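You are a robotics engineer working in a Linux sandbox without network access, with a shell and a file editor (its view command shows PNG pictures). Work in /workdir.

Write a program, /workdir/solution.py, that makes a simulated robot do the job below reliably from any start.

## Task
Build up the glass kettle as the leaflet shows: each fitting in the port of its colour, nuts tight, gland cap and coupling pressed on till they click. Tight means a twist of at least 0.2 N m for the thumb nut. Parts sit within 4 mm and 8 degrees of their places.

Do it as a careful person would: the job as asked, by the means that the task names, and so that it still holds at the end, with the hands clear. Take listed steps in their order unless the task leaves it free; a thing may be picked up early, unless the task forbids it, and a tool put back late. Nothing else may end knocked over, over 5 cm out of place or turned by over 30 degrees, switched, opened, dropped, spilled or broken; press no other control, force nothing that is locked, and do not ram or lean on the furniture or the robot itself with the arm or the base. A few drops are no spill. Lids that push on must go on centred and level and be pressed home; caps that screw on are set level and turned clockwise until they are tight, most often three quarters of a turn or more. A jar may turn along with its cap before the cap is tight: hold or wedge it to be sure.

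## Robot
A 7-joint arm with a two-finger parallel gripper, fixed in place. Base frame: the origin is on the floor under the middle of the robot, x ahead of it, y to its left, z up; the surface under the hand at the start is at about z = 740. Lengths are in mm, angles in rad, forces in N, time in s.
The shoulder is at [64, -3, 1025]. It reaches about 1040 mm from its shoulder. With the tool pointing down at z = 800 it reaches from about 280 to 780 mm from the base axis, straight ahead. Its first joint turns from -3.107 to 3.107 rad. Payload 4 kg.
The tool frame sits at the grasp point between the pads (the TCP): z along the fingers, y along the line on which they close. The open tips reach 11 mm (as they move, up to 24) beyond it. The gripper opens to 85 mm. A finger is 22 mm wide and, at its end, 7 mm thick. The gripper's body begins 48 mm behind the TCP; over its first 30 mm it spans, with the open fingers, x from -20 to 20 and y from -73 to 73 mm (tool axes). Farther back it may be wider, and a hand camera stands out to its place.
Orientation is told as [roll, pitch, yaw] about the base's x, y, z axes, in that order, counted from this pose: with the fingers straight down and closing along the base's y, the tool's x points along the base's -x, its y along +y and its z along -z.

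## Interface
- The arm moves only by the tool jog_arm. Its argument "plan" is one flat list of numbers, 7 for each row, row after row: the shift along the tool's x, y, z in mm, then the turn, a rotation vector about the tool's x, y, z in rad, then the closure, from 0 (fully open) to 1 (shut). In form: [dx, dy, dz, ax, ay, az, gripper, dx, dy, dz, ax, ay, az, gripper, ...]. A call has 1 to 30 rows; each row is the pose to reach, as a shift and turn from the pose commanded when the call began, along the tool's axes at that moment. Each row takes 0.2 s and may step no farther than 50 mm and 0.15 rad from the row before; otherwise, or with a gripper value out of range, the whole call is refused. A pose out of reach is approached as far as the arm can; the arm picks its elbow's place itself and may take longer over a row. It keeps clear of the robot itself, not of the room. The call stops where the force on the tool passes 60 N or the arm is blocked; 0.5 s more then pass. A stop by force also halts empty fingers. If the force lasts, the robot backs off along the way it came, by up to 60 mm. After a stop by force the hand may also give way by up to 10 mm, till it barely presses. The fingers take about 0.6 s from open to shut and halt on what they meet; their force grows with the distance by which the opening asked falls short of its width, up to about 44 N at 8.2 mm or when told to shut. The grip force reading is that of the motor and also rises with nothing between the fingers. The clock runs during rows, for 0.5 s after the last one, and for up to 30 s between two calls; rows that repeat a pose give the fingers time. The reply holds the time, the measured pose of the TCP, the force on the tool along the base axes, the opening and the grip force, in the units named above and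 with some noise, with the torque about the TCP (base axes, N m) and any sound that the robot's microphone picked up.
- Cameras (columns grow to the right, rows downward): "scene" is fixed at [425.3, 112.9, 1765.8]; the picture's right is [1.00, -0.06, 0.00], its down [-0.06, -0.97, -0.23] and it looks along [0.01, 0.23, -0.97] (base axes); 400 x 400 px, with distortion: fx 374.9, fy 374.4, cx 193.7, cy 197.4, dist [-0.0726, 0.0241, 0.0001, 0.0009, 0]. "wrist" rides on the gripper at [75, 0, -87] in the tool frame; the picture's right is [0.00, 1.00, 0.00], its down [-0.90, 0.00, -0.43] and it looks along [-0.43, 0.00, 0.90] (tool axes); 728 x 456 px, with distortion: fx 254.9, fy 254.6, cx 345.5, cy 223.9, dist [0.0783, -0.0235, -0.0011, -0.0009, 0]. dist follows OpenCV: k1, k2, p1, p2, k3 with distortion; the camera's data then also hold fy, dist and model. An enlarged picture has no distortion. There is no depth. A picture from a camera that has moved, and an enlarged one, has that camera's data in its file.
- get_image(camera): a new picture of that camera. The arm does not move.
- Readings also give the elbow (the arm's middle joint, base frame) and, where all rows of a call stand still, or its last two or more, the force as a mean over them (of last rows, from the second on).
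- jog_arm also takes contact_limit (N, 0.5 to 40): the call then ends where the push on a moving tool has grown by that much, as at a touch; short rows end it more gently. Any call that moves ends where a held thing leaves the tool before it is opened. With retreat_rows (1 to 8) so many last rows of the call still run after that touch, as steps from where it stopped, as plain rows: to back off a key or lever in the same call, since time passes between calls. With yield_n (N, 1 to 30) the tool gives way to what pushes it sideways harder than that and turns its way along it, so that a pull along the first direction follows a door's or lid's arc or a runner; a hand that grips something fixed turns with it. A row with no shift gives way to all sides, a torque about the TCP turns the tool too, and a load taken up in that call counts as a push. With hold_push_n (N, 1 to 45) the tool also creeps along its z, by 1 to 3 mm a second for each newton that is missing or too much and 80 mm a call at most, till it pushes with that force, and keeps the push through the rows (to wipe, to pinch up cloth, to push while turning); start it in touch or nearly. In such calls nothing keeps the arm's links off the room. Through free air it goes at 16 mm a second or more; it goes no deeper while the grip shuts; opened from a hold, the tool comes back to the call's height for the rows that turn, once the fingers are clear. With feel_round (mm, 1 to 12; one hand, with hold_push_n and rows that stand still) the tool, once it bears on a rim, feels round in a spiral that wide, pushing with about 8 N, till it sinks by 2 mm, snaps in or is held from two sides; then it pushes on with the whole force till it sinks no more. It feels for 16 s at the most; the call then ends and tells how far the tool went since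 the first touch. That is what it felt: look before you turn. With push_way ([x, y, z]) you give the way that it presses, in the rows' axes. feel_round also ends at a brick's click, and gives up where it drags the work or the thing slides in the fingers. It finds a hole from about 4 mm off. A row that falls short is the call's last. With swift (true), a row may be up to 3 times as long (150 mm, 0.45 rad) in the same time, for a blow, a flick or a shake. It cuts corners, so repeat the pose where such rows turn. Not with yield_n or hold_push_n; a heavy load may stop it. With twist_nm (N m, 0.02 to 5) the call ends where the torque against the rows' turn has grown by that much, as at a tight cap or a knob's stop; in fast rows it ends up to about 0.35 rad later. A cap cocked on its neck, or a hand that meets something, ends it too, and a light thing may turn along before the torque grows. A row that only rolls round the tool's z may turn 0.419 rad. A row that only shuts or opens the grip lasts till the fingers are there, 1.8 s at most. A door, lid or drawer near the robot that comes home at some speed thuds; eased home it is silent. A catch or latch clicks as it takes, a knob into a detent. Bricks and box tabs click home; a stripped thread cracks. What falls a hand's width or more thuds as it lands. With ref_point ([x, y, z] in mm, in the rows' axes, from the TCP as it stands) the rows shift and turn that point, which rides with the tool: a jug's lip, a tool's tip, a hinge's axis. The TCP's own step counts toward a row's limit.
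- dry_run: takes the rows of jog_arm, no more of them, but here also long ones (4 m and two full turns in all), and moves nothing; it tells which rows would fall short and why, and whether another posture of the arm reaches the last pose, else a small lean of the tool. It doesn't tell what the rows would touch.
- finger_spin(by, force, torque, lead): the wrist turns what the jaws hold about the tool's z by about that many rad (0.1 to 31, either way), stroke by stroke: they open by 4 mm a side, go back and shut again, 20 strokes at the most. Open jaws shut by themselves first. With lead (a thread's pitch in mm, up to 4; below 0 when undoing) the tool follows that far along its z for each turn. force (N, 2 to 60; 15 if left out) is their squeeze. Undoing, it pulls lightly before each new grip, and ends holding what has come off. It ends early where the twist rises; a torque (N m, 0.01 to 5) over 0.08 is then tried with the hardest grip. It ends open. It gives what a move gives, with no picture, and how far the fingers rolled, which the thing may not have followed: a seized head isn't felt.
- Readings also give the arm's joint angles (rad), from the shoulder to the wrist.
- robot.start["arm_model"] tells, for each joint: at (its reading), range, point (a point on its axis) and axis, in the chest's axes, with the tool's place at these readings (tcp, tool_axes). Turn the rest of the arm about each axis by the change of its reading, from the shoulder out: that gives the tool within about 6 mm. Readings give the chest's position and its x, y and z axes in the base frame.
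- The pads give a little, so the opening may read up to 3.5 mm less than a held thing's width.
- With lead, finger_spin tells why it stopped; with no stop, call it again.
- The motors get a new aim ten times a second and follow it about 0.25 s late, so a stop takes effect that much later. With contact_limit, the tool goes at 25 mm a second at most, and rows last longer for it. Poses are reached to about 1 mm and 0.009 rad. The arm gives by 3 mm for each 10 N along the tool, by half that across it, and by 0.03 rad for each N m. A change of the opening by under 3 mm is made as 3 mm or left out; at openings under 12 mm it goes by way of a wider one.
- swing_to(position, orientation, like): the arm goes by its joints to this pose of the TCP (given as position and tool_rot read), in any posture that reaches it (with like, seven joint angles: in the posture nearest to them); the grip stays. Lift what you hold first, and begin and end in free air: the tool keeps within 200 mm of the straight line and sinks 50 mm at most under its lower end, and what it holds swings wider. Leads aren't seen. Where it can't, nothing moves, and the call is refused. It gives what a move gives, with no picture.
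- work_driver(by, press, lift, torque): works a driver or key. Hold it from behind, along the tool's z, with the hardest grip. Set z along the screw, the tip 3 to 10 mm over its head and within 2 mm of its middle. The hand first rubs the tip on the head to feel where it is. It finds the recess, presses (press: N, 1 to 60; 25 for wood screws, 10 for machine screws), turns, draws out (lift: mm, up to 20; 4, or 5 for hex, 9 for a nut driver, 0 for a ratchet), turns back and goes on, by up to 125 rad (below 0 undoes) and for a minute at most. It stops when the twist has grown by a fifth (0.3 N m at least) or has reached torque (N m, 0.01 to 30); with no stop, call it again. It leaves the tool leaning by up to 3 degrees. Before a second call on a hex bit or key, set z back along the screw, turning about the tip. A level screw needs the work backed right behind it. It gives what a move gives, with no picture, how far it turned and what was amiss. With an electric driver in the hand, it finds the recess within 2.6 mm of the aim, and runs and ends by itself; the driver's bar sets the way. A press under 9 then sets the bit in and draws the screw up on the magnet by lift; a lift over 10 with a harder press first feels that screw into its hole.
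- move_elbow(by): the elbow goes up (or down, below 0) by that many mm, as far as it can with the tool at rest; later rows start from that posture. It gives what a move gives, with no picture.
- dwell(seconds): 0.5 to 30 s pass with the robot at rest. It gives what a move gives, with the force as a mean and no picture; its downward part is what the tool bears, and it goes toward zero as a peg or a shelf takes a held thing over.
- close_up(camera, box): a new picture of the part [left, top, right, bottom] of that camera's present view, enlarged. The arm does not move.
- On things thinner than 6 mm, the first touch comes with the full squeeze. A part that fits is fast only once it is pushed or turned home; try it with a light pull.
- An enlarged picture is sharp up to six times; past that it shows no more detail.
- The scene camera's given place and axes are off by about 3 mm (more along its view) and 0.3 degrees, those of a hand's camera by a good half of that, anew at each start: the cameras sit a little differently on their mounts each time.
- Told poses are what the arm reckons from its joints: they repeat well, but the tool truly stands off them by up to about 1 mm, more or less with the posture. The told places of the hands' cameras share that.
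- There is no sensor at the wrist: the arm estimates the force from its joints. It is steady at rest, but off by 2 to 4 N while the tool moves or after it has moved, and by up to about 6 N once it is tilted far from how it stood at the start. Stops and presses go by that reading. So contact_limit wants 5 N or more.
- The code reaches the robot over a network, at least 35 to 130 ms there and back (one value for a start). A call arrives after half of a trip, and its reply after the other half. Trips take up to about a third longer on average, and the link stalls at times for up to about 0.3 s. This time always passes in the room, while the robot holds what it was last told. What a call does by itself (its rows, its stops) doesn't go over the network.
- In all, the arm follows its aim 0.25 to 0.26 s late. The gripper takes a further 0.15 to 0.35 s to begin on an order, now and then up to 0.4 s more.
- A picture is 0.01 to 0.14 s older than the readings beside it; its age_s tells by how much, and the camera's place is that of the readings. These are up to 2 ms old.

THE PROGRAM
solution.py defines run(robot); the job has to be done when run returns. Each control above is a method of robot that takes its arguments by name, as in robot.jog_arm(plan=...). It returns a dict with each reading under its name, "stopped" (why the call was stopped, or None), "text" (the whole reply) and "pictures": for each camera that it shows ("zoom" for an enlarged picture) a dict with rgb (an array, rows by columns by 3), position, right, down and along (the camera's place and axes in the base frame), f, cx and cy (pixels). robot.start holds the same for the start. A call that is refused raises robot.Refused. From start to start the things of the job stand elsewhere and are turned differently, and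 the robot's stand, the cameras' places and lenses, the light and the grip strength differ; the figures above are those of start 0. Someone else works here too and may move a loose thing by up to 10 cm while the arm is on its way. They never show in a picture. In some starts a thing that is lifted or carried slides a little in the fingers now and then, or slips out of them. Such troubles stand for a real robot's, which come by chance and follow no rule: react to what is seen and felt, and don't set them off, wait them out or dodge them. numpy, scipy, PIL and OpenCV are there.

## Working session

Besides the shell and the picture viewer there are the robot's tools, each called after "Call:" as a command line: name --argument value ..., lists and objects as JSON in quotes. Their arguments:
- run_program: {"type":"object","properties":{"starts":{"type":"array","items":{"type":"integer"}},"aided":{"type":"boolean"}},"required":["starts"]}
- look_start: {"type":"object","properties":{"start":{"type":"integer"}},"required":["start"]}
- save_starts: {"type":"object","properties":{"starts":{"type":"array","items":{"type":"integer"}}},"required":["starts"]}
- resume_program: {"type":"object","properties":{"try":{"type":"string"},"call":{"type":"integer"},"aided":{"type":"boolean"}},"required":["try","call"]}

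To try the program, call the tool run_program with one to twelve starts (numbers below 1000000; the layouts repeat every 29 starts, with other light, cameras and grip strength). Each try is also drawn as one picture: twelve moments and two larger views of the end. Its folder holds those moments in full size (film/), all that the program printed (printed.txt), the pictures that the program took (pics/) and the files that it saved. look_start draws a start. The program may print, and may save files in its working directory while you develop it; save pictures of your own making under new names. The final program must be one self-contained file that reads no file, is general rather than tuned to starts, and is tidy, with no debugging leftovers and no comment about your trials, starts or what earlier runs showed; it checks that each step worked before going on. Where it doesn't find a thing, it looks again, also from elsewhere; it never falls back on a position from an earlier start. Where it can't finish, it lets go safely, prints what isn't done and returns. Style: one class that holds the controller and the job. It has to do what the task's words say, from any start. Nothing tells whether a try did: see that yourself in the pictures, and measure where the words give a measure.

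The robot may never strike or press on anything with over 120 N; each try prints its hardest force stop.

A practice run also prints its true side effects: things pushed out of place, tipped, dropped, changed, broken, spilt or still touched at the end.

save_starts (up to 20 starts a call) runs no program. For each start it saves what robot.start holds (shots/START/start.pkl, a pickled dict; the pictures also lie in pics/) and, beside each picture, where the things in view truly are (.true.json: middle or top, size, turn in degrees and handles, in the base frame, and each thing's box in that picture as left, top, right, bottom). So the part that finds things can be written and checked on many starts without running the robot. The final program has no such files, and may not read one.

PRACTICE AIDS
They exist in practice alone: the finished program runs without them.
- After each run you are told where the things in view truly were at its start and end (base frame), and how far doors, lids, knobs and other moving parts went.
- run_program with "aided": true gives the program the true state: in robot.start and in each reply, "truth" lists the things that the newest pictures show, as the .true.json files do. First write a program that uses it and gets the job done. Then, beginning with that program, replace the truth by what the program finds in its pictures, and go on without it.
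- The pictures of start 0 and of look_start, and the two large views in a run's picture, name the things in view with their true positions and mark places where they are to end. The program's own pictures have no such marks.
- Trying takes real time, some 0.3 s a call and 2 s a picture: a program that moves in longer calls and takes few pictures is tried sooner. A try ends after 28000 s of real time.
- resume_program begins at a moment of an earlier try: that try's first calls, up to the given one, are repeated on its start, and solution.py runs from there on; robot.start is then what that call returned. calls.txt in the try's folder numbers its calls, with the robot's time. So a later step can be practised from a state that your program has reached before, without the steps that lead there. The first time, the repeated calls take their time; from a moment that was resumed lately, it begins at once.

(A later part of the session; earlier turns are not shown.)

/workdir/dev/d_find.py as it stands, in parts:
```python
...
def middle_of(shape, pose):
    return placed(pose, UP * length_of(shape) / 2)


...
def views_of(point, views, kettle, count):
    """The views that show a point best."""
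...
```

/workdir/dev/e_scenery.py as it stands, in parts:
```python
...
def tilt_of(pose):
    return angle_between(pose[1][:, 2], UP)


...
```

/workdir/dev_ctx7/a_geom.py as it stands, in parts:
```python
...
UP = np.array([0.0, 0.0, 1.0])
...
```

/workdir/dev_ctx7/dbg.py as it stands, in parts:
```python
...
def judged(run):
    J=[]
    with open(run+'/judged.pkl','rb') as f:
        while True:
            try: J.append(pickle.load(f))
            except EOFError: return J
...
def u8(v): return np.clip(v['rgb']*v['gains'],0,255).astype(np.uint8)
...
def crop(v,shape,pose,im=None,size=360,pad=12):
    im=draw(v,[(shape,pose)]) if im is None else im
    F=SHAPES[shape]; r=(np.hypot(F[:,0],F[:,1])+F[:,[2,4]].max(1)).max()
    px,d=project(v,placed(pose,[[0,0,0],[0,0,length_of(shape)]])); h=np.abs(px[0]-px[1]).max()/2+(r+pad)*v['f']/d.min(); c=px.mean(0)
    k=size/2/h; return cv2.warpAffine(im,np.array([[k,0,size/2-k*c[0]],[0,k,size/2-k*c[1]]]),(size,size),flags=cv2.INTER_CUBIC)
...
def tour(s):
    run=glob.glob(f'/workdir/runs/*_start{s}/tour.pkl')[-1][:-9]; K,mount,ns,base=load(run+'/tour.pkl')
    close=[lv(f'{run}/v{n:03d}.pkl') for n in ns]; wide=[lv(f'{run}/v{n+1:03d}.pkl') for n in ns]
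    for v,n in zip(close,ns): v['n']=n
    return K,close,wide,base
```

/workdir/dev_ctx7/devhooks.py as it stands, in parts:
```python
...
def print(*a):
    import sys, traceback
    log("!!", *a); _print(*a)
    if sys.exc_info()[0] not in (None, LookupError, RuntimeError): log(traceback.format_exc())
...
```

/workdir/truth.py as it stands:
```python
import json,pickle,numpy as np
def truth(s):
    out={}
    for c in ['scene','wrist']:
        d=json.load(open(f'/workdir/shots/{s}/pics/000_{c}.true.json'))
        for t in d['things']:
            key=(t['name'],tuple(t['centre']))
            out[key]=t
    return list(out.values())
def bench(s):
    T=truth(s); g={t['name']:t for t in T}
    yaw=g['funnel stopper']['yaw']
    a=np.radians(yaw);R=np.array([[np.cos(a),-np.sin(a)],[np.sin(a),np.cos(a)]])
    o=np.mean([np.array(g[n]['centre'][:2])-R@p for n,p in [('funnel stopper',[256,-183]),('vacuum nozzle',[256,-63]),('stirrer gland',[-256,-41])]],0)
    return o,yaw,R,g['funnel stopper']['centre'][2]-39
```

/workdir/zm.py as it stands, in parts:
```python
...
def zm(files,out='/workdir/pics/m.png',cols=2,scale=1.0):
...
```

Call:
run_program --starts '[97,98,99,100,101,102,103,104]' --aided true

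```text
start 97: the program ran to its end; ended at 284 s after 278 calls; force stops 0; side effects: none; picture: runs/030_start97/film.png
truly, at the start (base frame, mm): paddle stirrer middle [606.0, 67.0, 764.0], turned 116.0 degrees; seal ring middle [385.0, -250.0, 746.0], turned -172.0 degrees; head plate middle [326.0, 58.0, 762.0], turned 178.0 degrees; stirrer gland middle [462.0, 181.0, 817.0], turned -90.0 degrees; thermometer pocket middle [497.0, 79.0, 749.0], turned 177.0 degrees; stem thermometer middle [670.0, 167.0, 750.0], turned -114.0 degrees; dropping funnel middle [583.0, -233.0, 757.0], turned -98.0 degrees; funnel stopper middle [320.0, -331.0, 779.0], turned -90.0 degrees; coil condenser middle [324.0, -118.0, 803.0], turned -128.0 degrees; vacuum nozzle middle [440.0, -331.0, 788.0], turned -90.0 degrees; gland cap middle [288.0, -149.0, 747.0], turned 143.0 degrees; stirrer coupling middle [265.0, -88.0, 751.0], turned -139.0 degrees; thumb nut middle [669.0, -127.0, 748.0], turned -59.0 degrees; thumb nut middle [602.0, -366.0, 748.0], turned 74.0 degrees; thumb nut middle [492.0, -367.0, 748.0], turned -107.0 degrees; glass kettle middle [503.0, -75.0, 810.0], turned -90.0 degrees
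truly, at the end (base frame, mm): paddle stirrer middle [606.0, 67.0, 764.0], turned 116.0 degrees; seal ring middle [482.0, -75.0, 850.0], turned -177.0 degrees; head plate middle [326.0, 58.0, 762.0], turned 178.0 degrees; stirrer gland middle [462.0, 181.0, 817.0], turned -90.0 degrees; thermometer pocket middle [497.0, 79.0, 749.0], turned 177.0 degrees; stem thermometer middle [670.0, 167.0, 750.0], turned -114.0 degrees; dropping funnel middle [583.0, -233.0, 757.0], turned -98.0 degrees; funnel stopper middle [320.0, -331.0, 779.0], turned -90.0 degrees; coil condenser middle [324.0, -118.0, 803.0], turned -128.0 degrees; vacuum nozzle middle [440.0, -331.0, 788.0], turned -90.0 degrees; gland cap middle [288.0, -149.0, 747.0], turned 143.0 degrees; stirrer coupling middle [265.0, -88.0, 751.0], turned -139.0 degrees; thumb nut middle [669.0, -127.0, 748.0], turned -59.0 degrees; thumb nut middle [602.0, -366.0, 748.0], turned 74.0 degrees; thumb nut middle [492.0, -367.0, 748.0], turned -107.0 degrees; green plug middle [467.0, -457.0, 747.0], turned -77.0 degrees
Trying again: the fingers can't get round the ring.
Trying again: the ring slipped out of the fingers.
Trying again: the ring isn't to be found.

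start 98: the program ran to its end; ended at 482 s after 351 calls; force stops 0; side effects: none; picture: runs/030_start98/film.png
truly, at the start (base frame, mm): paddle stirrer middle [290.0, 634.0, 755.0], turned -147.0 degrees; seal ring middle [431.0, 231.0, 746.0], turned -43.0 degrees; head plate middle [281.0, 429.0, 762.0], turned 135.0 degrees; stirrer gland middle [269.0, 596.0, 817.0], turned -45.0 degrees; thermometer pocket middle [132.0, 415.0, 747.0], turned 81.0 degrees; stem thermometer middle [537.0, 575.0, 750.0], turned 102.0 degrees; dropping funnel middle [721.0, 213.0, 757.0], turned -59.0 degrees; funnel stopper middle [531.0, 134.0, 779.0], turned -45.0 degrees; coil condenser middle [548.0, 297.0, 755.0], turned 117.0 degrees; vacuum nozzle middle [616.0, 218.0, 788.0], turned -45.0 degrees; gland cap middle [379.0, 710.0, 747.0], turned 136.0 degrees; stirrer coupling middle [348.0, 291.0, 751.0], turned -31.0 degrees; thumb nut middle [408.0, 338.0, 748.0], turned -41.0 degrees; thumb nut middle [380.0, 517.0, 748.0], turned -99.0 degrees; thumb nut middle [440.0, 602.0, 748.0], turned 160.0 degrees; yellow plug middle [597.0, 21.0, 747.0], turned -47.0 degrees
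truly, at the end (base frame, mm): paddle stirrer middle [470.0, 505.0, 856.0], turned -134.0 degrees; seal ring middle [469.0, 505.0, 846.0], turned -14.0 degrees; head plate middle [469.0, 516.0, 874.0], turned 0.0 degrees; stirrer gland middle [269.0, 596.0, 817.0], turned -45.0 degrees; thermometer pocket middle [132.0, 415.0, 747.0], turned 81.0 degrees; stem thermometer middle [537.0, 583.0, 750.0], turned 91.0 degrees; dropping funnel middle [721.0, 213.0, 757.0], turned -59.0 degrees; funnel stopper middle [531.0, 134.0, 779.0], turned -45.0 degrees; coil condenser middle [546.0, 302.0, 754.0], turned 117.0 degrees; vacuum nozzle middle [616.0, 218.0, 788.0], turned -45.0 degrees; gland cap middle [379.0, 710.0, 747.0], turned 136.0 degrees; stirrer coupling middle [348.0, 291.0, 751.0], turned -31.0 degrees; thumb nut middle [408.0, 338.0, 748.0], turned -41.0 degrees; thumb nut middle [407.0, 469.0, 878.0], turned 9.0 degrees; thumb nut middle [440.0, 602.0, 748.0], turned 160.0 degrees; glass kettle middle [470.0, 505.0, 810.0], turned 0.0 degrees
Trying again: the fingers can't get round the nut 2.
Trying again: the nut 2 isn't where it was.
Trying again: the nut 2 doesn't sit in its place.

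start 99: the program ran to its end; ended at 1421 s after 874 calls; force stops 0; side effects: none; picture: runs/030_start99/film.png
truly, at the start (base frame, mm): paddle stirrer middle [303.0, 541.0, 758.0], turned -79.0 degrees; seal ring middle [425.0, 108.0, 746.0], turned -46.0 degrees; head plate middle [245.0, 323.0, 762.0], turned 135.0 degrees; stirrer gland middle [234.0, 490.0, 817.0], turned -45.0 degrees; thermometer pocket middle [281.0, 199.0, 749.0], turned 119.0 degrees; stem thermometer middle [369.0, 499.0, 750.0], turned 146.0 degrees; dropping funnel middle [320.0, 249.0, 757.0], turned -91.0 degrees; funnel stopper middle [496.0, 28.0, 779.0], turned -45.0 degrees; coil condenser middle [673.0, 266.0, 803.0], turned 136.0 degrees; vacuum nozzle middle [581.0, 112.0, 788.0], turned -45.0 degrees; gland cap middle [323.0, 546.0, 747.0], turned -32.0 degrees; stirrer coupling middle [124.0, 303.0, 751.0], turned 36.0 degrees; thumb nut middle [506.0, 172.0, 748.0], turned -54.0 degrees; thumb nut middle [533.0, 462.0, 748.0], turned -9.0 degrees; thumb nut middle [490.0, 502.0, 748.0], turned -113.0 degrees; glass kettle middle [444.0, 338.0, 810.0], turned -45.0 degrees
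truly, at the end (base frame, mm): head plate middle [452.0, 347.0, 874.0], turned -45.0 degrees; stirrer gland middle [445.0, 340.0, 897.0], turned 15.0 degrees; thermometer pocket middle [417.0, 314.0, 852.0], turned 129.0 degrees; stem thermometer middle [417.0, 314.0, 867.0], turned -171.0 degrees; dropping funnel middle [480.0, 330.0, 908.0], turned 175.0 degrees; funnel stopper middle [480.0, 330.0, 974.0], turned 53.0 degrees; coil condenser middle [436.0, 379.0, 919.0], turned 144.0 degrees; vacuum nozzle middle [434.0, 376.0, 992.0], turned 173.0 degrees; gland cap middle [445.0, 340.0, 919.0], turned -137.0 degrees; stirrer coupling middle [445.0, 340.0, 943.0], turned 119.0 degrees; thumb nut middle [462.0, 269.0, 871.0], turned -154.0 degrees; thumb nut middle [494.0, 389.0, 871.0], turned 69.0 degrees; thumb nut middle [374.0, 357.0, 871.0], turned -154.0 degrees; glass kettle middle [443.0, 339.0, 810.0], turned -45.0 degrees; leaflet middle [670.0, 535.0, 873.0], turned -45.0 degrees
The kettle is built up.

start 100: the program ran to its end; ended at 1421 s after 861 calls; force stops 0; side effects: none; picture: runs/030_start100/film.png
truly, at the start (base frame, mm): paddle stirrer middle [475.0, 463.0, 763.0], turned 145.0 degrees; seal ring middle [503.0, 8.0, 746.0], turned 117.0 degrees; head plate middle [316.0, 252.0, 762.0], turned 135.0 degrees; stirrer gland middle [305.0, 419.0, 817.0], turned -45.0 degrees; thermometer pocket middle [181.0, 292.0, 749.0], turned 1.0 degrees; stem thermometer middle [435.0, 547.0, 750.0], turned 135.0 degrees; dropping funnel middle [674.0, 171.0, 757.0], turned -1.0 degrees; funnel stopper middle [566.0, -43.0, 779.0], turned -45.0 degrees; coil condenser middle [654.0, -51.0, 803.0], turned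 38.0 degrees; vacuum nozzle middle [651.0, 42.0, 788.0], turned -45.0 degrees; gland cap middle [590.0, 442.0, 747.0], turned -58.0 degrees; stirrer coupling middle [451.0, 142.0, 751.0], turned 22.0 degrees; thumb nut middle [366.0, 441.0, 748.0], turned 54.0 degrees; thumb nut middle [686.0, 295.0, 748.0], turned 78.0 degrees; thumb nut middle [346.0, 366.0, 748.0], turned 50.0 degrees; glass kettle middle [515.0, 267.0, 810.0], turned -45.0 degrees
truly, at the end (base frame, mm): head plate middle [522.0, 274.0, 874.0], turned -46.0 degrees; stirrer gland middle [515.0, 266.0, 897.0], turned 164.0 degrees; thermometer pocket middle [488.0, 240.0, 852.0], turned -180.0 degrees; stem thermometer middle [488.0, 239.0, 867.0], turned 164.0 degrees; dropping funnel middle [549.0, 256.0, 908.0], turned 74.0 degrees; funnel stopper middle [550.0, 256.0, 974.0], turned 23.0 degrees; coil condenser middle [504.0, 305.0, 919.0], turned -164.0 degrees; vacuum nozzle middle [505.0, 302.0, 992.0], turned 172.0 degrees; gland cap middle [515.0, 266.0, 919.0], turned -28.0 degrees; stirrer coupling middle [514.0, 266.0, 943.0], turned -135.0 degrees; thumb nut middle [445.0, 285.0, 871.0], turned 38.0 degrees; thumb nut middle [565.0, 317.0, 871.0], turned -40.0 degrees; thumb nut middle [532.0, 197.0, 871.0], turned -32.0 degrees; glass kettle middle [514.0, 266.0, 810.0], turned -45.0 degrees
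The kettle is built up.

start 101: the program ran to its end; ended at 1449 s after 897 calls; force stops 0; side effects: none; picture: runs/030_start101/film.png
truly, at the start (base frame, mm): paddle stirrer middle [403.0, 506.0, 755.0], turned -67.0 degrees; seal ring middle [755.0, 253.0, 746.0], turned -162.0 degrees; head plate middle [333.0, 293.0, 762.0], turned 136.0 degrees; stirrer gland middle [340.0, 455.0, 817.0], turned -45.0 degrees; thermometer pocket middle [385.0, 160.0, 749.0], turned -125.0 degrees; stem thermometer middle [455.0, 461.0, 750.0], turned -37.0 degrees; dropping funnel middle [508.0, 142.0, 757.0], turned 90.0 degrees; funnel stopper middle [602.0, -8.0, 779.0], turned -45.0 degrees; coil condenser middle [621.0, 410.0, 803.0], turned -108.0 degrees; vacuum nozzle middle [687.0, 77.0, 788.0], turned -45.0 degrees; gland cap middle [676.0, 363.0, 747.0], turned -84.0 degrees; stirrer coupling middle [645.0, 157.0, 751.0], turned -146.0 degrees; thumb nut middle [567.0, 44.0, 748.0], turned 47.0 degrees; thumb nut middle [776.0, 92.0, 748.0], turned -5.0 degrees; thumb nut middle [579.0, 441.0, 748.0], turned 171.0 degrees; yellow plug middle [668.0, -121.0, 747.0], turned -47.0 degrees
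truly, at the end (base frame, mm): head plate middle [556.0, 310.0, 874.0], turned -46.0 degrees; stirrer gland middle [549.0, 302.0, 897.0], turned -98.0 degrees; thermometer pocket middle [522.0, 277.0, 852.0], turned 155.0 degrees; stem thermometer middle [521.0, 277.0, 867.0], turned -132.0 degrees; dropping funnel middle [585.0, 293.0, 908.0], turned 156.0 degrees; funnel stopper middle [585.0, 293.0, 974.0], turned 128.0 degrees; coil condenser middle [538.0, 336.0, 919.0], turned -25.0 degrees; vacuum nozzle middle [539.0, 339.0, 992.0], turned 82.0 degrees; gland cap middle [549.0, 302.0, 919.0], turned -152.0 degrees; stirrer coupling middle [549.0, 302.0, 943.0], turned -141.0 degrees; thumb nut middle [600.0, 353.0, 871.0], turned 119.0 degrees; thumb nut middle [480.0, 321.0, 871.0], turned -25.0 degrees; thumb nut middle [568.0, 233.0, 871.0], turned -2.0 degrees; glass kettle middle [549.0, 302.0, 810.0], turned -45.0 degrees
Trying again: the fingers can't get round the stirrer.
The kettle is built up.

start 102: the program ran to its end; ended at 1381 s after 864 calls; force stops 0; side effects: none; picture: runs/030_start102/film.png
truly, at the start (base frame, mm): paddle stirrer middle [451.0, 454.0, 755.0], turned -81.0 degrees; seal ring middle [515.0, 90.0, 746.0], turned -136.0 degrees; head plate middle [384.0, 229.0, 762.0], turned 136.0 degrees; stirrer gland middle [375.0, 419.0, 817.0], turned -45.0 degrees; thermometer pocket middle [456.0, 331.0, 749.0], turned 178.0 degrees; stem thermometer middle [412.0, 387.0, 750.0], turned 134.0 degrees; dropping funnel middle [646.0, -116.0, 757.0], turned -61.0 degrees; funnel stopper middle [637.0, -43.0, 779.0], turned -45.0 degrees; coil condenser middle [664.0, 57.0, 803.0], turned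 -116.0 degrees; vacuum nozzle middle [722.0, 42.0, 788.0], turned -45.0 degrees; gland cap middle [533.0, 553.0, 747.0], turned 14.0 degrees; stirrer coupling middle [675.0, 176.0, 751.0], turned 116.0 degrees; thumb nut middle [718.0, 159.0, 748.0], turned -134.0 degrees; thumb nut middle [873.0, 81.0, 748.0], turned 81.0 degrees; thumb nut middle [522.0, 391.0, 748.0], turned 12.0 degrees; glass kettle middle [585.0, 267.0, 810.0], turned -45.0 degrees
truly, at the end (base frame, mm): seal ring middle [586.0, 267.0, 846.0], turned 149.0 degrees; head plate middle [593.0, 275.0, 874.0], turned -45.0 degrees; stirrer gland middle [585.0, 268.0, 897.0], turned -99.0 degrees; thermometer pocket middle [559.0, 241.0, 852.0], turned 152.0 degrees; stem thermometer middle [559.0, 240.0, 867.0], turned -147.0 degrees; dropping funnel middle [621.0, 257.0, 908.0], turned 42.0 degrees; funnel stopper middle [621.0, 257.0, 974.0], turned -170.0 degrees; coil condenser middle [575.0, 299.0, 919.0], turned -4.0 degrees; vacuum nozzle middle [575.0, 303.0, 992.0], turned -116.0 degrees; gland cap middle [585.0, 268.0, 919.0], turned -99.0 degrees; stirrer coupling middle [585.0, 267.0, 943.0], turned 77.0 degrees; thumb nut middle [516.0, 286.0, 871.0], turned -112.0 degrees; thumb nut middle [636.0, 318.0, 871.0], turned 21.0 degrees; thumb nut middle [604.0, 198.0, 871.0], turned 135.0 degrees; glass kettle middle [585.0, 267.0, 810.0], turned -45.0 degrees; leaflet middle [839.0, 385.0, 873.0], turned -41.0 degrees
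The kettle is built up.

start 103: the program ran to its end; ended at 1029 s after 643 calls; force stops 0; side effects: none; picture: runs/030_start103/film.png
truly, at the start (base frame, mm): paddle stirrer middle [406.0, 542.0, 755.0], turned 73.0 degrees; seal ring middle [401.0, 128.0, 746.0], turned -37.0 degrees; head plate middle [245.0, 323.0, 762.0], turned 135.0 degrees; stirrer gland middle [234.0, 490.0, 817.0], turned -45.0 degrees; thermometer pocket middle [371.0, 582.0, 749.0], turned 59.0 degrees; stem thermometer middle [322.0, 451.0, 750.0], turned -30.0 degrees; dropping funnel middle [336.0, 205.0, 760.0], turned -45.0 degrees; funnel stopper middle [496.0, 28.0, 779.0], turned -45.0 degrees; coil condenser middle [636.0, 96.0, 803.0], turned 173.0 degrees; vacuum nozzle middle [581.0, 112.0, 788.0], turned -45.0 degrees; gland cap middle [366.0, 247.0, 747.0], turned -173.0 degrees; stirrer coupling middle [221.0, 202.0, 751.0], turned -82.0 degrees; thumb nut middle [608.0, 281.0, 748.0], turned 18.0 degrees; thumb nut middle [556.0, 219.0, 748.0], turned 143.0 degrees; thumb nut middle [552.0, 424.0, 748.0], turned -81.0 degrees; glass kettle middle [444.0, 338.0, 810.0], turned -45.0 degrees
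truly, at the end (base frame, mm): paddle stirrer middle [443.0, 338.0, 856.0], turned 142.0 degrees; seal ring middle [443.0, 338.0, 846.0], turned 52.0 degrees; head plate middle [451.0, 345.0, 874.0], turned -46.0 degrees; stirrer gland middle [443.0, 338.0, 897.0], turned -68.0 degrees; thermometer pocket middle [375.0, 591.0, 749.0], turned 57.0 degrees; stem thermometer middle [322.0, 451.0, 750.0], turned -30.0 degrees; dropping funnel middle [336.0, 205.0, 760.0], turned -45.0 degrees; funnel stopper middle [496.0, 28.0, 779.0], turned -45.0 degrees; coil condenser middle [636.0, 96.0, 803.0], turned 173.0 degrees; vacuum nozzle middle [581.0, 112.0, 788.0], turned -45.0 degrees; gland cap middle [366.0, 247.0, 747.0], turned -173.0 degrees; stirrer coupling middle [221.0, 202.0, 751.0], turned -82.0 degrees; thumb nut middle [373.0, 356.0, 871.0], turned 168.0 degrees; thumb nut middle [462.0, 268.0, 871.0], turned 72.0 degrees; thumb nut middle [494.0, 388.0, 871.0], turned 79.0 degrees; collar nut middle [101.0, 592.0, 753.0], turned -45.0 degrees
Trying again: the cap isn't where it was.
Trying again: the cap isn't where it was.
Trying again: the cap isn't where it was.

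start 104: the program ran to its end; ended at 1397 s after 869 calls; force stops 0; side effects: none; picture: runs/030_start104/film.png
truly, at the start (base frame, mm): paddle stirrer middle [253.0, 554.0, 755.0], turned -135.0 degrees; seal ring middle [378.0, 153.0, 746.0], turned 125.0 degrees; head plate middle [188.0, 315.0, 762.0], turned 109.0 degrees; stirrer gland middle [199.0, 525.0, 817.0], turned -45.0 degrees; thermometer pocket middle [259.0, 450.0, 749.0], turned -81.0 degrees; stem thermometer middle [409.0, 686.0, 750.0], turned -136.0 degrees; dropping funnel middle [687.0, 240.0, 757.0], turned -34.0 degrees; funnel stopper middle [460.0, 63.0, 779.0], turned -45.0 degrees; coil condenser middle [404.0, 155.0, 768.0], turned -51.0 degrees; vacuum nozzle middle [545.0, 148.0, 788.0], turned -45.0 degrees; gland cap middle [557.0, 328.0, 747.0], turned -31.0 degrees; stirrer coupling middle [480.0, 11.0, 751.0], turned 23.0 degrees; thumb nut middle [517.0, 296.0, 748.0], turned 120.0 degrees; thumb nut middle [596.0, 280.0, 748.0], turned -179.0 degrees; thumb nut middle [540.0, 470.0, 748.0], turned 148.0 degrees; glass kettle middle [409.0, 373.0, 810.0], turned -45.0 degrees
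truly, at the end (base frame, mm): head plate middle [417.0, 381.0, 874.0], turned -45.0 degrees; stirrer gland middle [409.0, 374.0, 897.0], turned -115.0 degrees; thermometer pocket middle [382.0, 348.0, 852.0], turned 74.0 degrees; stem thermometer middle [382.0, 348.0, 867.0], turned 120.0 degrees; dropping funnel middle [445.0, 364.0, 908.0], turned -155.0 degrees; funnel stopper middle [445.0, 364.0, 974.0], turned -7.0 degrees; coil condenser middle [397.0, 406.0, 919.0], turned -36.0 degrees; vacuum nozzle middle [399.0, 409.0, 992.0], turned 8.0 degrees; gland cap middle [409.0, 374.0, 919.0], turned 4.0 degrees; stirrer coupling middle [408.0, 373.0, 943.0], turned 136.0 degrees; thumb nut middle [339.0, 392.0, 871.0], turned 139.0 degrees; thumb nut middle [427.0, 304.0, 871.0], turned -159.0 degrees; thumb nut middle [459.0, 424.0, 871.0], turned 123.0 degrees; glass kettle middle [408.0, 373.0, 810.0], turned -45.0 degrees
The kettle is built up.
```

```bash
cd /workdir; ls runs | tail -8; echo; W=200 ./S 030_start97 | head -30; W=190 ./B 030_start97 7 2
```

```text
030_start100
030_start101
030_start102
030_start103
030_start104
030_start97
030_start98
030_start99

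SURVEY cpu 77 22368 492
== state 109 survey
PLAN ring cost 1.21 on [52. -0. 27.95] lean 0 pickz -1.00 open 38 rel 38 short 0 cpu 0.2 
MEASURE 115 ring d [-0.2 0.49 -2.27] tilt 0.7 rel [ 175.66 -117.23 -0.23] tiltabs 0.2 support 0.88 ERR [ 0.4 0. -0.4] 0
JUDGE ring [113,115] [ 385. -250. 746.] tilt 0 merit 0.98
!! Trying again: the fingers can't get round the ring.
PLAN ring cost 1.26 on [ 45.03 -26. 27.95] lean 0 pickz -1.00 open 38 rel 38 short 0 cpu 0.2 
MEASURE 153 ring d [-0.25 0.04 -0.63] tilt 0.4 rel [ 123.08 -128.93 -0.26] tiltabs 0.3 support 0.84 ERR [ 0.9 0.7 -0.4] 0
JUDGE ring [151,153] [ 374. -197. 746.] tilt 0 merit 0.95
HELD 161 ring [ 0.36 -0.78 0.19] [-0.16 0.24 -0.1 ] support 0.76 cpu 0.1 ERR [-0.4 0.5 -0.9] 0 was ERR [-0.8 1.3 -0.8] 0
 #162 t185 j 5 p [547.9,-101.4,920.0] [0.0,-0.002,1.045] f [0.6,0.9,1.8] tz 0.21 w 7.2 0.0 q3 -0.0 stopped in row 5: the held thing left the tool; the commanded pose is now the measured one 
!! Trying again: the ring slipped out of the fingers.
SURVEY cpu 19 19011 539
== state 276 survey
!! Trying again: the ring isn't to be found.
!! DEV LIMIT
END clock 284.3 cpu 105.985822894 mem 500
 #114 t138 j 5 p [438.0,-250.8,836.2] f [-0.1,-1.0,1.5] w 37.6 0.1 
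MEASURE 115 ring d [-0.2 0.49 -2.27] tilt 0.7 ta 0.2 sup 0.88 ERR [ 0.4 0. -0.4] 0
JUDGE ring [113,115] [ 385. -250. 746.] tilt 0 merit 0.98
 #116 t139 j 1 p [436.9,-250.1,807.6] f [-0.8,1.4,2.0] w 37.6 0.1 
 #117 t141 j 7 CL p [436.9,-249.7,775.4] f [1.5,-0.6,1.8] w 37.6 0.2 
 #118 t143 j 4 CL p [438.7,-251.2,772.0] f [2.6,1.3,2.9] w 37.6 0.1 4: TOUCH 
 #119 t144 j 2 CL p [439.2,-251.3,772.0] f [1.9,1.5,4.4] w 37.6 0.0 2: TOUCH 
!! Trying again: the fingers can't get round the ring.
--
 #155 t176 j 7 CL p [418.3,-223.4,775.4] f [0.1,2.3,2.6] w 38.4 0.1 
 #156 t177 j 4 CL p [419.0,-224.0,767.4] f [0.4,0.0,1.3] w 38.4 0.0 
 #157 t179 j 1 p [419.1,-224.1,767.5] f [1.1,-0.2,2.5] w 16.8 43.7 
 #158 t180 j 5 p [418.7,-223.7,807.5] f [-0.1,1.0,-0.5] w 16.8 44.0 
 #159 t183 j 11 p [487.7,-66.6,960.1] f [-0.3,0.4,0.3] w 16.8 44.2 
HELD 161 ring [ 0.36 -0.78 0.19] [-0.16 0.24 -0.1 ] sup 0.76 ERR [-0.4 0.5 -0.9] 0 was ERR [-0.8 1.3 -0.8] 0
 #162 t185 j 5 p [547.9,-101.4,920.0] f [0.6,0.9,1.8] w 7.2 0.0 5: the held thing left the tool; the commanded pose is now the measured one 
!! Trying again: the ring slipped out of the fingers.
```

View /workdir/runs/030_start97/film.png

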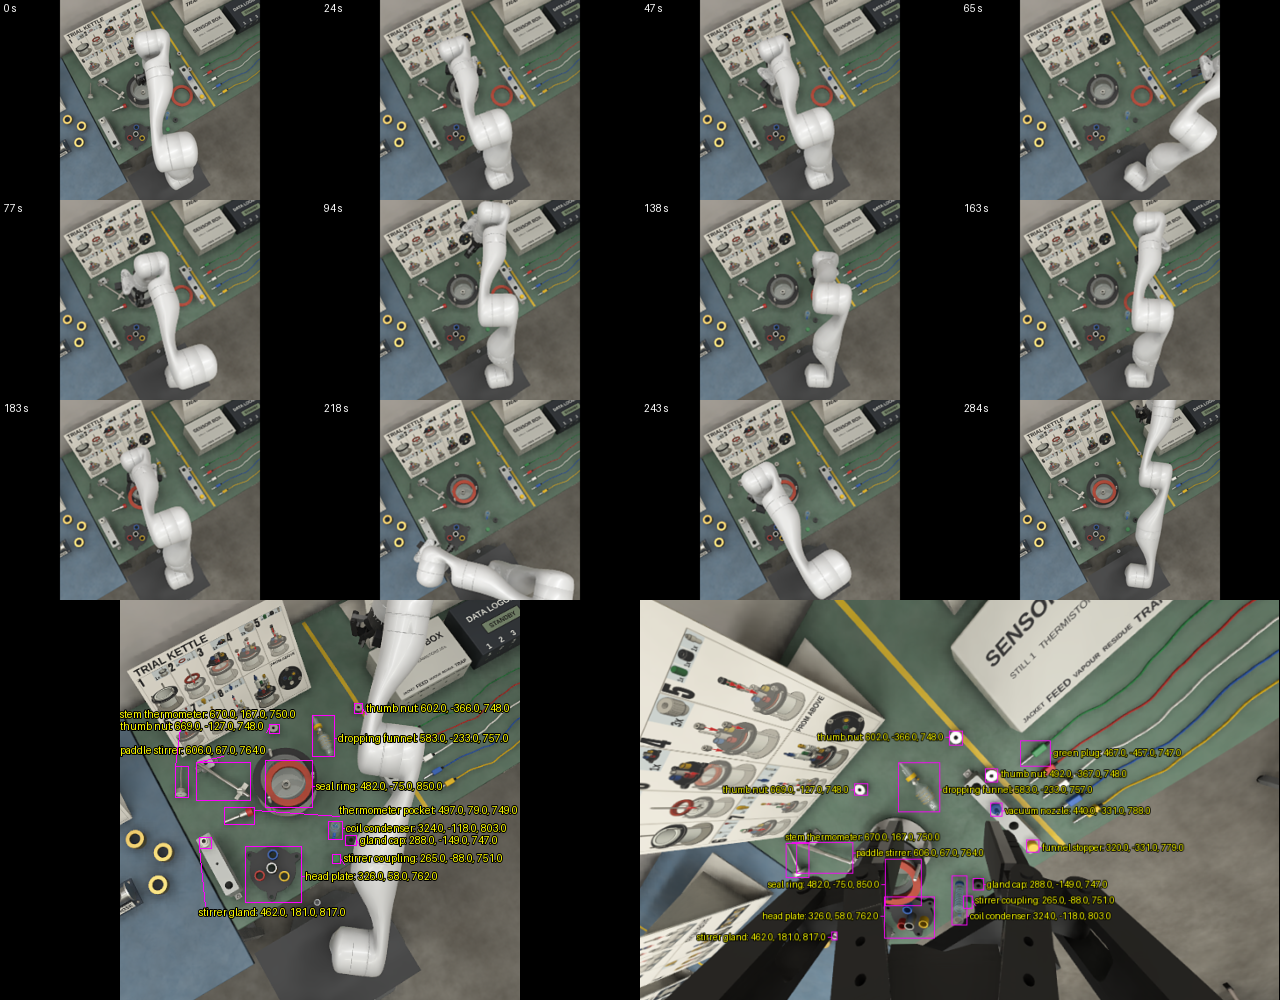

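```bash
cd /workdir && W=170 ./B 030_start98 9 3; echo; W=170 ./B 030_start103 3 3;  W=400 ./L 030_start103 | grep IDENT | grep -o "'cap': ([^)]*)"; W=170 ./B 030_start101 5 1
```

```text
 #244 t355 j 3 p [470.6,433.9,938.8] f [0.4,-1.7,-0.1] w 47.6 0.1 3: the held thing left the tool; the commanded pose is now the measured one 
 #245 t358 swing 0 p [374.3,576.0,1013.4] f [0.5,-0.6,-0.5] w 47.6 0.1 
 #246 t360 j 5 p [374.5,574.7,872.7] f [0.4,-0.4,0.1] w 47.6 0.1 
 #248 t362 j 5 p [440.0,602.4,832.7] f [-0.7,-1.0,-0.9] w 47.6 0.1 
MEASURE 249 nut 2 d [-0.1 0.62 -0.11] tilt 0.0 ta 0.0 sup 0.77 ERR [-0.2 0.3 0.7] 0
JUDGE nut 2 [247,249] [440. 602. 749.] tilt 0 merit 1.06
 #250 t363 j 1 p [440.5,603.1,810.4] f [0.2,0.0,1.0] w 47.6 0.1 
 #251 t364 j 7 CL p [439.7,602.4,803.4] f [-0.8,-1.0,1.5] w 47.6 0.0 4: TOUCH 
 #252 t365 j 6 CL p [439.5,602.2,803.3] f [-0.6,0.0,0.2] w 47.6 0.1 3: TOUCH 
!! Trying again: the fingers can't get round the nut 2.
--
 #272 t381 j 6 p [457.8,560.0,1041.0] f [0.4,1.1,-0.3] w 55.5 0.0 
IDENT {'coupling': ([348,290,751],0),'stopper': ([531,134,779],0),'nozzle': ([616,219,789],0),'funnel': ([721,214,756],88),'nut 3': ([407,338,748],0),'condenser': ([550,2
PLAN nut 2 cost 1.15 on [-3.52 0.94 29.6 ] lean 15 pickz -0.97 open 47 rel 47 short 0 
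 #277 t387 j 1 p [457.8,560.1,1041.2] f [0.4,0.9,-0.3] w 47.6 0.2 
 #278 t394 swing 0 p [492.1,510.9,1004.7] f [-1.2,0.0,-0.3] w 47.6 0.1 
 #279 t395 j 2 p [491.8,511.0,1003.4] f [-0.9,0.2,0.2] w 47.6 0.0 
 #281 t397 j 5 p [465.0,575.7,964.6] f [0.0,-0.6,-0.5] w 47.6 0.0 
MEASURE 282 nut 2 d [ 0.32 -0.26 0.26] tilt 0.0 ta 0.0 sup 0.65 ERR [-0.5 -0.1 0.4] 0
JUDGE nut 2 [280,282] [469. 577. 878.] tilt 0 merit 0.59
!! Trying again: the nut 2 isn't where it was.
--
INSERT nut 2 True [-2.7 7.18 7.95]
 #334 t458 j 1 p [404.6,472.7,899.7] f [-0.9,0.0,0.9] w 47.6 0.1 
 #335 t460 j 4 p [399.2,480.9,933.9] f [-0.8,-0.1,-0.9] w 47.6 0.1 
 #336 t461 j 2 p [399.0,480.6,1003.6] f [-0.1,0.3,-0.4] w 47.6 0.0 
 #337 t464 swing 0 p [465.5,420.5,1035.9] f [-0.9,-0.2,0.6] w 47.6 0.1 
 #338 t465 j 2 p [465.3,420.4,1036.0] f [-0.9,0.3,0.3] w 47.6 0.1 
 #340 t467 j 5 p [409.1,462.5,995.7] f [0.6,-0.6,-1.6] w 47.6 0.0 
MEASURE 341 nut 2 d [-3.24 6.03 -0.43] tilt 0.0 ta 0.1 sup 0.81 ERR [-0.7 -0.2 -0.3] 0
CHECK nut 2 None
!! Trying again: the nut 2 doesn't sit in its place.

 #572 t951 j 5 p [115.0,580.9,845.5] f [-1.6,3.0,-0.7] w 48.4 0.0 
MEASURE 573 cap d [ 1.18 -1.45 3.26] tilt 20.5 ta 49.9 sup 0.52 ERR [-263.7 344.8 24.5] 50
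JUDGE cap [571,573] [102. 592. 772.] tilt 50 merit 0.60
!! Trying again: the cap isn't where it was.
--
 #606 t989 j 5 p [172.7,606.2,848.3] f [-2.7,1.1,-0.3] w 48.4 0.0 
MEASURE 607 cap d [-0.2 0.39 3.11] tilt 10.9 ta 47.8 sup 0.24 ERR [-182.2 360.4 24. ] 48
JUDGE cap [605,607] [184. 607. 771.] tilt 48 merit 0.15
!! Trying again: the cap isn't where it was.
--
 #640 t1025 j 5 p [110.2,587.9,845.8] f [-1.3,1.8,0.6] w 48.4 0.0 
MEASURE 641 cap d [-0.7 0.27 0.76] tilt 1.7 ta 143.3 sup 0.33 ERR [-265.7 346.1 19.4] 143
JUDGE cap [639,641] [100. 593. 766.] tilt 143 merit 0.52
!! Trying again: the cap isn't where it was.
'cap': ([185,606,768],40)
'cap': ([101,593,766],144)
MEASURE 138 stirrer d [ 2.8 -1.45 -3.09] tilt 0.9 ta 95.6 sup 0.70 ERR [ 0.6 -1.5 -0.1] -0
JUDGE stirrer [134,136,138] [404. 504. 755.] tilt 96 merit 1.07
 #139 t171 j 1 p [388.0,512.6,811.8] f [2.6,-1.0,-0.9] w 32.0 0.0 
 #140 t173 j 7 CL p [388.2,511.7,778.2] f [1.8,-1.9,1.0] w 32.0 0.0 
 #141 t174 j 3 CL p [388.0,512.4,774.1] f [1.6,-1.0,1.3] w 32.0 0.0 
!! Trying again: the fingers can't get round the stirrer.
```

```bash
cd /workdir && W=210 ./C 030_start98 222 245; W=210 ./C 030_start98 283 334 | grep -v "^MEAS.*stirrer" | cut -c1-170; W=200 ./C 030_start101 141 142
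```

```text
 #222 swing_to REFUSED it found no way there; nothing moved
 #223 t323 j 30 p [570.0,486.4,980.2] f [-0.9,0.1,-1.1] w 26.0 35.6 
 #224 t325 j 4 p [597.1,474.8,984.3] f [0.1,1.2,-0.6] w 26.0 36.1 
 #225 t326 swing 0 p [596.7,473.7,984.7] f [0.3,-0.3,-1.2] w 26.0 35.6 
 #226 t328 j 2 p [596.7,474.7,977.5] f [0.5,-0.4,-0.9] w 26.0 35.9 
HELD 228 nut 1 [-0.75 0.04 -0.49] [-0. 0.01 0. ] support 0.67 cpu 0.1 ERR [-0.3 0.6 0.3] 0 was ERR [-0.4 0.1 -0.3] 0
 #229 t330 j 5 p [528.1,491.6,936.2] f [-0.3,-0.3,-1.1] w 26.0 35.5 
MEASURE 230 stud d [ 0.11 -0.37 0.02] tilt 0.0 rel [ 0.34 71.82 122.02] tiltabs 0.1 support 0.83 
 #231 t330 j 1 p [529.7,490.9,920.9] f [-0.4,0.2,-0.9] w 26.0 35.2 
 #232 t332 j 4 CL p [528.7,491.5,910.6] f [0.2,-0.5,0.6] w 26.0 35.3 
 #233 t333 j 4 CL p [529.0,491.5,903.1] f [0.9,0.5,-0.2] w 26.0 35.7 
 #234 t334 j 3 CL p [529.1,491.5,898.6] f [2.1,2.1,-1.2] w 26.0 36.3 
 #235 t336 j 3 CL p [529.1,491.4,898.6] f [0.8,1.0,-0.3] w 26.0 35.6 3: TOUCH 
INSERT nut 1 True [ 0.26 -0. 8.06]
 #236 t337 j 1 p [529.0,491.4,898.5] f [0.2,0.3,-0.7] w 48.0 0.1 
 #237 t339 j 4 p [526.9,481.4,932.9] f [-0.5,-0.4,-1.7] w 48.0 0.0 
 #238 t340 j 3 p [526.6,482.8,1037.3] f [0.6,-0.2,-0.3] w 48.0 0.0 
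 #239 t348 swing 0 p [431.5,399.1,1038.0] f [-0.4,-0.9,-0.1] w 48.0 0.0 
 #240 t349 j 3 p [445.6,413.9,953.9] f [0.5,-1.4,-0.1] w 48.0 0.1 
 #242 t353 j 8 p [492.7,456.9,897.7] f [-10.9,-13.2,47.7] w 47.6 14.0 
MEASURE 243 nut 1 d [1.52 1.37 2.7 ] tilt 0.0 rel [ 0.1 74.03 132.2 ] tiltabs 0.1 support 0.55 ERR [0.4 1.9 2.6] 0
CHECK nut 1 2.7
== state 243 nut 1
PLAN nut 2 cost 1.33 on [ 0. 0. 27.57] lean 0 pickz -1.00 open 47 rel 47 short 0 cpu 0.6 
 #244 t355 j 3 p [470.6,433.9,938.8] f [0.4,-1.7,-0.1] w 47.6 0.1 3: the held thing left the tool; the commanded pose is now the measured one 
 #245 t358 swing 0 p [374.3,576.0,1013.4] f [0.5,-0.6,-0.5] w 47.6 0.1 
 #283 t398 j 1 p [465.0,575.6,964.8] f [-0.1,-0.5,-0.7] w 55.5 0.0 
 #284 t400 j 1 {'contact_limit': 15.0} p [465.0,575.4,1004.5] f [-0.8,0.6,-1.5] w 55.5 0.0 
 #285 t401 j 1 p [465.1,575.3,1004.1] f [-0.8,0.5,-1.5] w 55.5 0.0 
 #286 t408 swing 0 p [399.4,572.7,1048.6] f [-0.2,1.4,-0.5] w 55.5 0.0 
 #287 t409 j 2 p [399.1,573.8,1047.4] f [-0.2,1.3,-0.4] w 55.5 0.0 
 #292 t410 j 1 p [399.1,573.8,1047.7] f [-0.2,1.2,-0.5] w 55.5 0.1 
 #293 t412 swing 0 p [422.6,431.8,1039.2] f [-0.3,0.8,-0.9] w 55.5 0.2 
 #294 t413 j 2 p [422.6,431.8,1040.6] f [-0.8,0.9,-0.9] w 55.5 0.0 
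 #299 t415 j 1 p [422.6,431.8,1040.6] f [-0.7,0.9,-1.0] w 55.5 0.1 
 #300 t417 swing 0 p [517.2,483.3,1037.3] f [-1.4,-1.0,0.1] w 55.5 0.2 
 #301 t418 j 2 p [516.9,483.1,1037.9] f [-0.7,-0.2,-0.7] w 55.5 0.1 
 #306 t420 j 6 p [465.4,554.4,1043.6] f [0.9,-0.7,-0.9] w 55.5 0.1 
IDENT cpu 3 {'coupling': ([348,290,751],0),'stopper': ([531,134,779],0),'nozzle': ([616,219,789],0),'funnel': ([721,214,756],88),'nut 3': ([407,338,748],0),'condenser': (
PLAN nut 2 cost 1.26 on [-3.52 0.94 29.6 ] lean 15 pickz -0.97 open 47 rel 47 short 0 cpu 0.3 
 #311 t425 j 1 p [465.3,554.2,1043.2] f [0.9,-0.6,-0.8] w 47.6 0.1 
 #312 t432 swing 0 p [492.4,510.5,1003.7] f [-0.2,1.0,-1.7] w 47.6 0.1 
 #313 t433 j 2 p [491.9,511.7,1003.8] f [0.0,0.4,-1.1] w 47.6 0.0 
 #315 t435 j 5 p [465.4,575.4,964.4] f [0.3,-0.7,-1.3] w 47.6 0.1 
MEASURE 316 nut 2 d [ 0.01 -0.34 0.47] tilt 0.0 rel [-100.16 87.14 129.79] tiltabs 0.0 support 0.60 ERR [-0.6 -0.2 0.3] 0
JUDGE nut 2 [314,316] [469. 577. 878.] tilt 0 merit 0.61
 #317 t436 j 1 p [466.7,575.4,940.1] f [0.0,0.6,-0.6] w 47.6 0.1 
 #318 t438 j 7 CL p [465.8,575.7,906.6] f [-1.0,-0.3,-0.5] w 47.6 0.0 
 #319 t439 j 3 CL p [466.2,575.3,899.4] f [-0.1,0.3,0.7] w 47.6 0.2 
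 #320 t440 j 1 p [466.1,575.3,899.3] f [-0.1,0.7,0.5] w 25.6 34.7 
 #321 t442 j 5 p [465.8,575.3,939.6] f [-0.8,-0.7,-1.3] w 25.6 43.2 
 #322 t443 j 1 p [465.9,575.4,939.3] f [-1.0,-0.7,-1.0] w 25.6 43.2 
 #323 t448 swing 0 p [347.3,430.8,977.7] f [-0.5,0.3,-0.8] w 25.6 43.4 
 #324 t449 j 2 p [347.4,430.9,977.6] f [-0.6,0.3,-0.7] w 25.6 42.9 
HELD 326 nut 2 [0.24 0.32 0.16] [-0.01 0.01 0. ] support 0.87 cpu 0.1 ERR [-0.6 1. 0.4] -1 was ERR [-0.8 0.7 0.6] -1
 #327 t451 j 5 p [407.3,465.5,937.6] f [-0.8,-0.9,-0.1] w 25.6 43.0 
MEASURE 328 stud d [-2.84 6.73 -0.01] tilt 0.0 rel [-69.11 -33.23 121.99] tiltabs 0.1 support 0.84 
 #329 t452 j 1 p [404.6,472.0,922.1] f [-0.9,-0.5,-1.1] w 25.6 43.3 
 #330 t453 j 4 CL p [404.8,472.5,912.7] f [-0.9,-0.1,0.5] w 25.6 43.3 
 #331 t455 j 4 CL p [405.1,472.4,903.6] f [-1.0,0.3,0.9] w 25.6 43.4 
 #332 t456 j 2 CL p [404.4,472.2,900.5] f [0.0,0.5,0.6] w 25.6 42.8 
 #333 t457 j 3 CL p [404.7,472.8,899.8] f [-0.8,-0.4,1.8] w 25.6 43.0 3: TOUCH 
INSERT nut 2 True [-2.7 7.18 7.95]
 #334 t458 j 1 p [404.6,472.7,899.7] f [-0.9,0.0,0.9] w 47.6 0.1 
 #141 t174 j 3 CL p [388.0,512.4,774.1] f [1.6,-1.0,1.3] w 32.0 0.0 
!! Trying again: the fingers can't get round the stirrer.
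 #142 t175 j 1 p [388.9,512.3,773.3] f [1.5,0.8,2.1] w 39.9 0.1 
```

```bash
cd /workdir && W=170 ./S 030_start101 | grep -A4 "get round" | cut -c1-170; python3 - <<'E'
exec(open('/workdir/dev/dbg.py').read())
K,close,wide,base=tour(103)
p=(np.array([366.,247,740]),np.eye(3))
vs=views_of(p[0]+7*UP,close,K,6)
zm([crop(v,'cap',p,im=u8(v),pad=55) for v in vs],cols=3,scale=1)
for n,pose,ns,r in judged('runs/030_start103'):
    if n=='cap': print(middle_of('cap',r[1]).round(),round(r[0],2),int(np.degrees(tilt_of(r[1]))),end='; ')
E
```

```text
!! Trying again: the fingers can't get round the stirrer.
PLAN stirrer cost 3.30 on [ -2.06 -13.85 98.47] lean 75 pickz -0.92 open 32 rel 24 short 4 cpu 4.7 
MEASURE 175 stirrer d [ 0.98 -0.62 -2.81] tilt 0.2 rel [-205.49 117.82 24.7 ] tiltabs 96.8 support 0.80 ERR [-0. -1.2 -0.1] 1
JUDGE stirrer [171,173,175] [403. 505. 755.] tilt 97 merit 1.15
MEASURE 188 kettle d [-0.47 0.16 -0.1 ] tilt 0.0 rel [-0.45 -0.22 -0.1 ] tiltabs 0.2 support 0.56 
[362. 250. 753.] 0.67 95; [366. 247. 748.] 0.73 0; [184. 609. 765.] 0.63 119; [187. 606. 765.] 0.65 0; [767. 409. 755.] 0.62 84; [626. 160. 776.] 0.48 101; [102. 592. 766.] 0.96 70; [101. 594. 766.] 0.59 0; [754. 372. 759.] 0.52 91; [751. 371. 790.] 0.44 0; [102. 592. 772.] 0.6 49; [101. 593. 766.] 0.82 148; [ 41. 681. 813.] 0.8 0; [185. 606. 768.] 0.9 40; [185. 607. 768.] 0.71 0; [ 38. 681. 813.] 0.6 100; [101. 592. 767.] 0.75 0; [184. 607. 771.] 0.15 47; [185. 606. 768.] 0.81 27; [101. 593. 766.] 0.93 144; [200. 691. 767.] 0.52 148; [ 39. 682. 809.] 0.74 0; [ 45. 681. 821.] 0.68 81; [186. 607. 767.] 0.74 0; [100. 593. 766.] 0.52 143; 
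```

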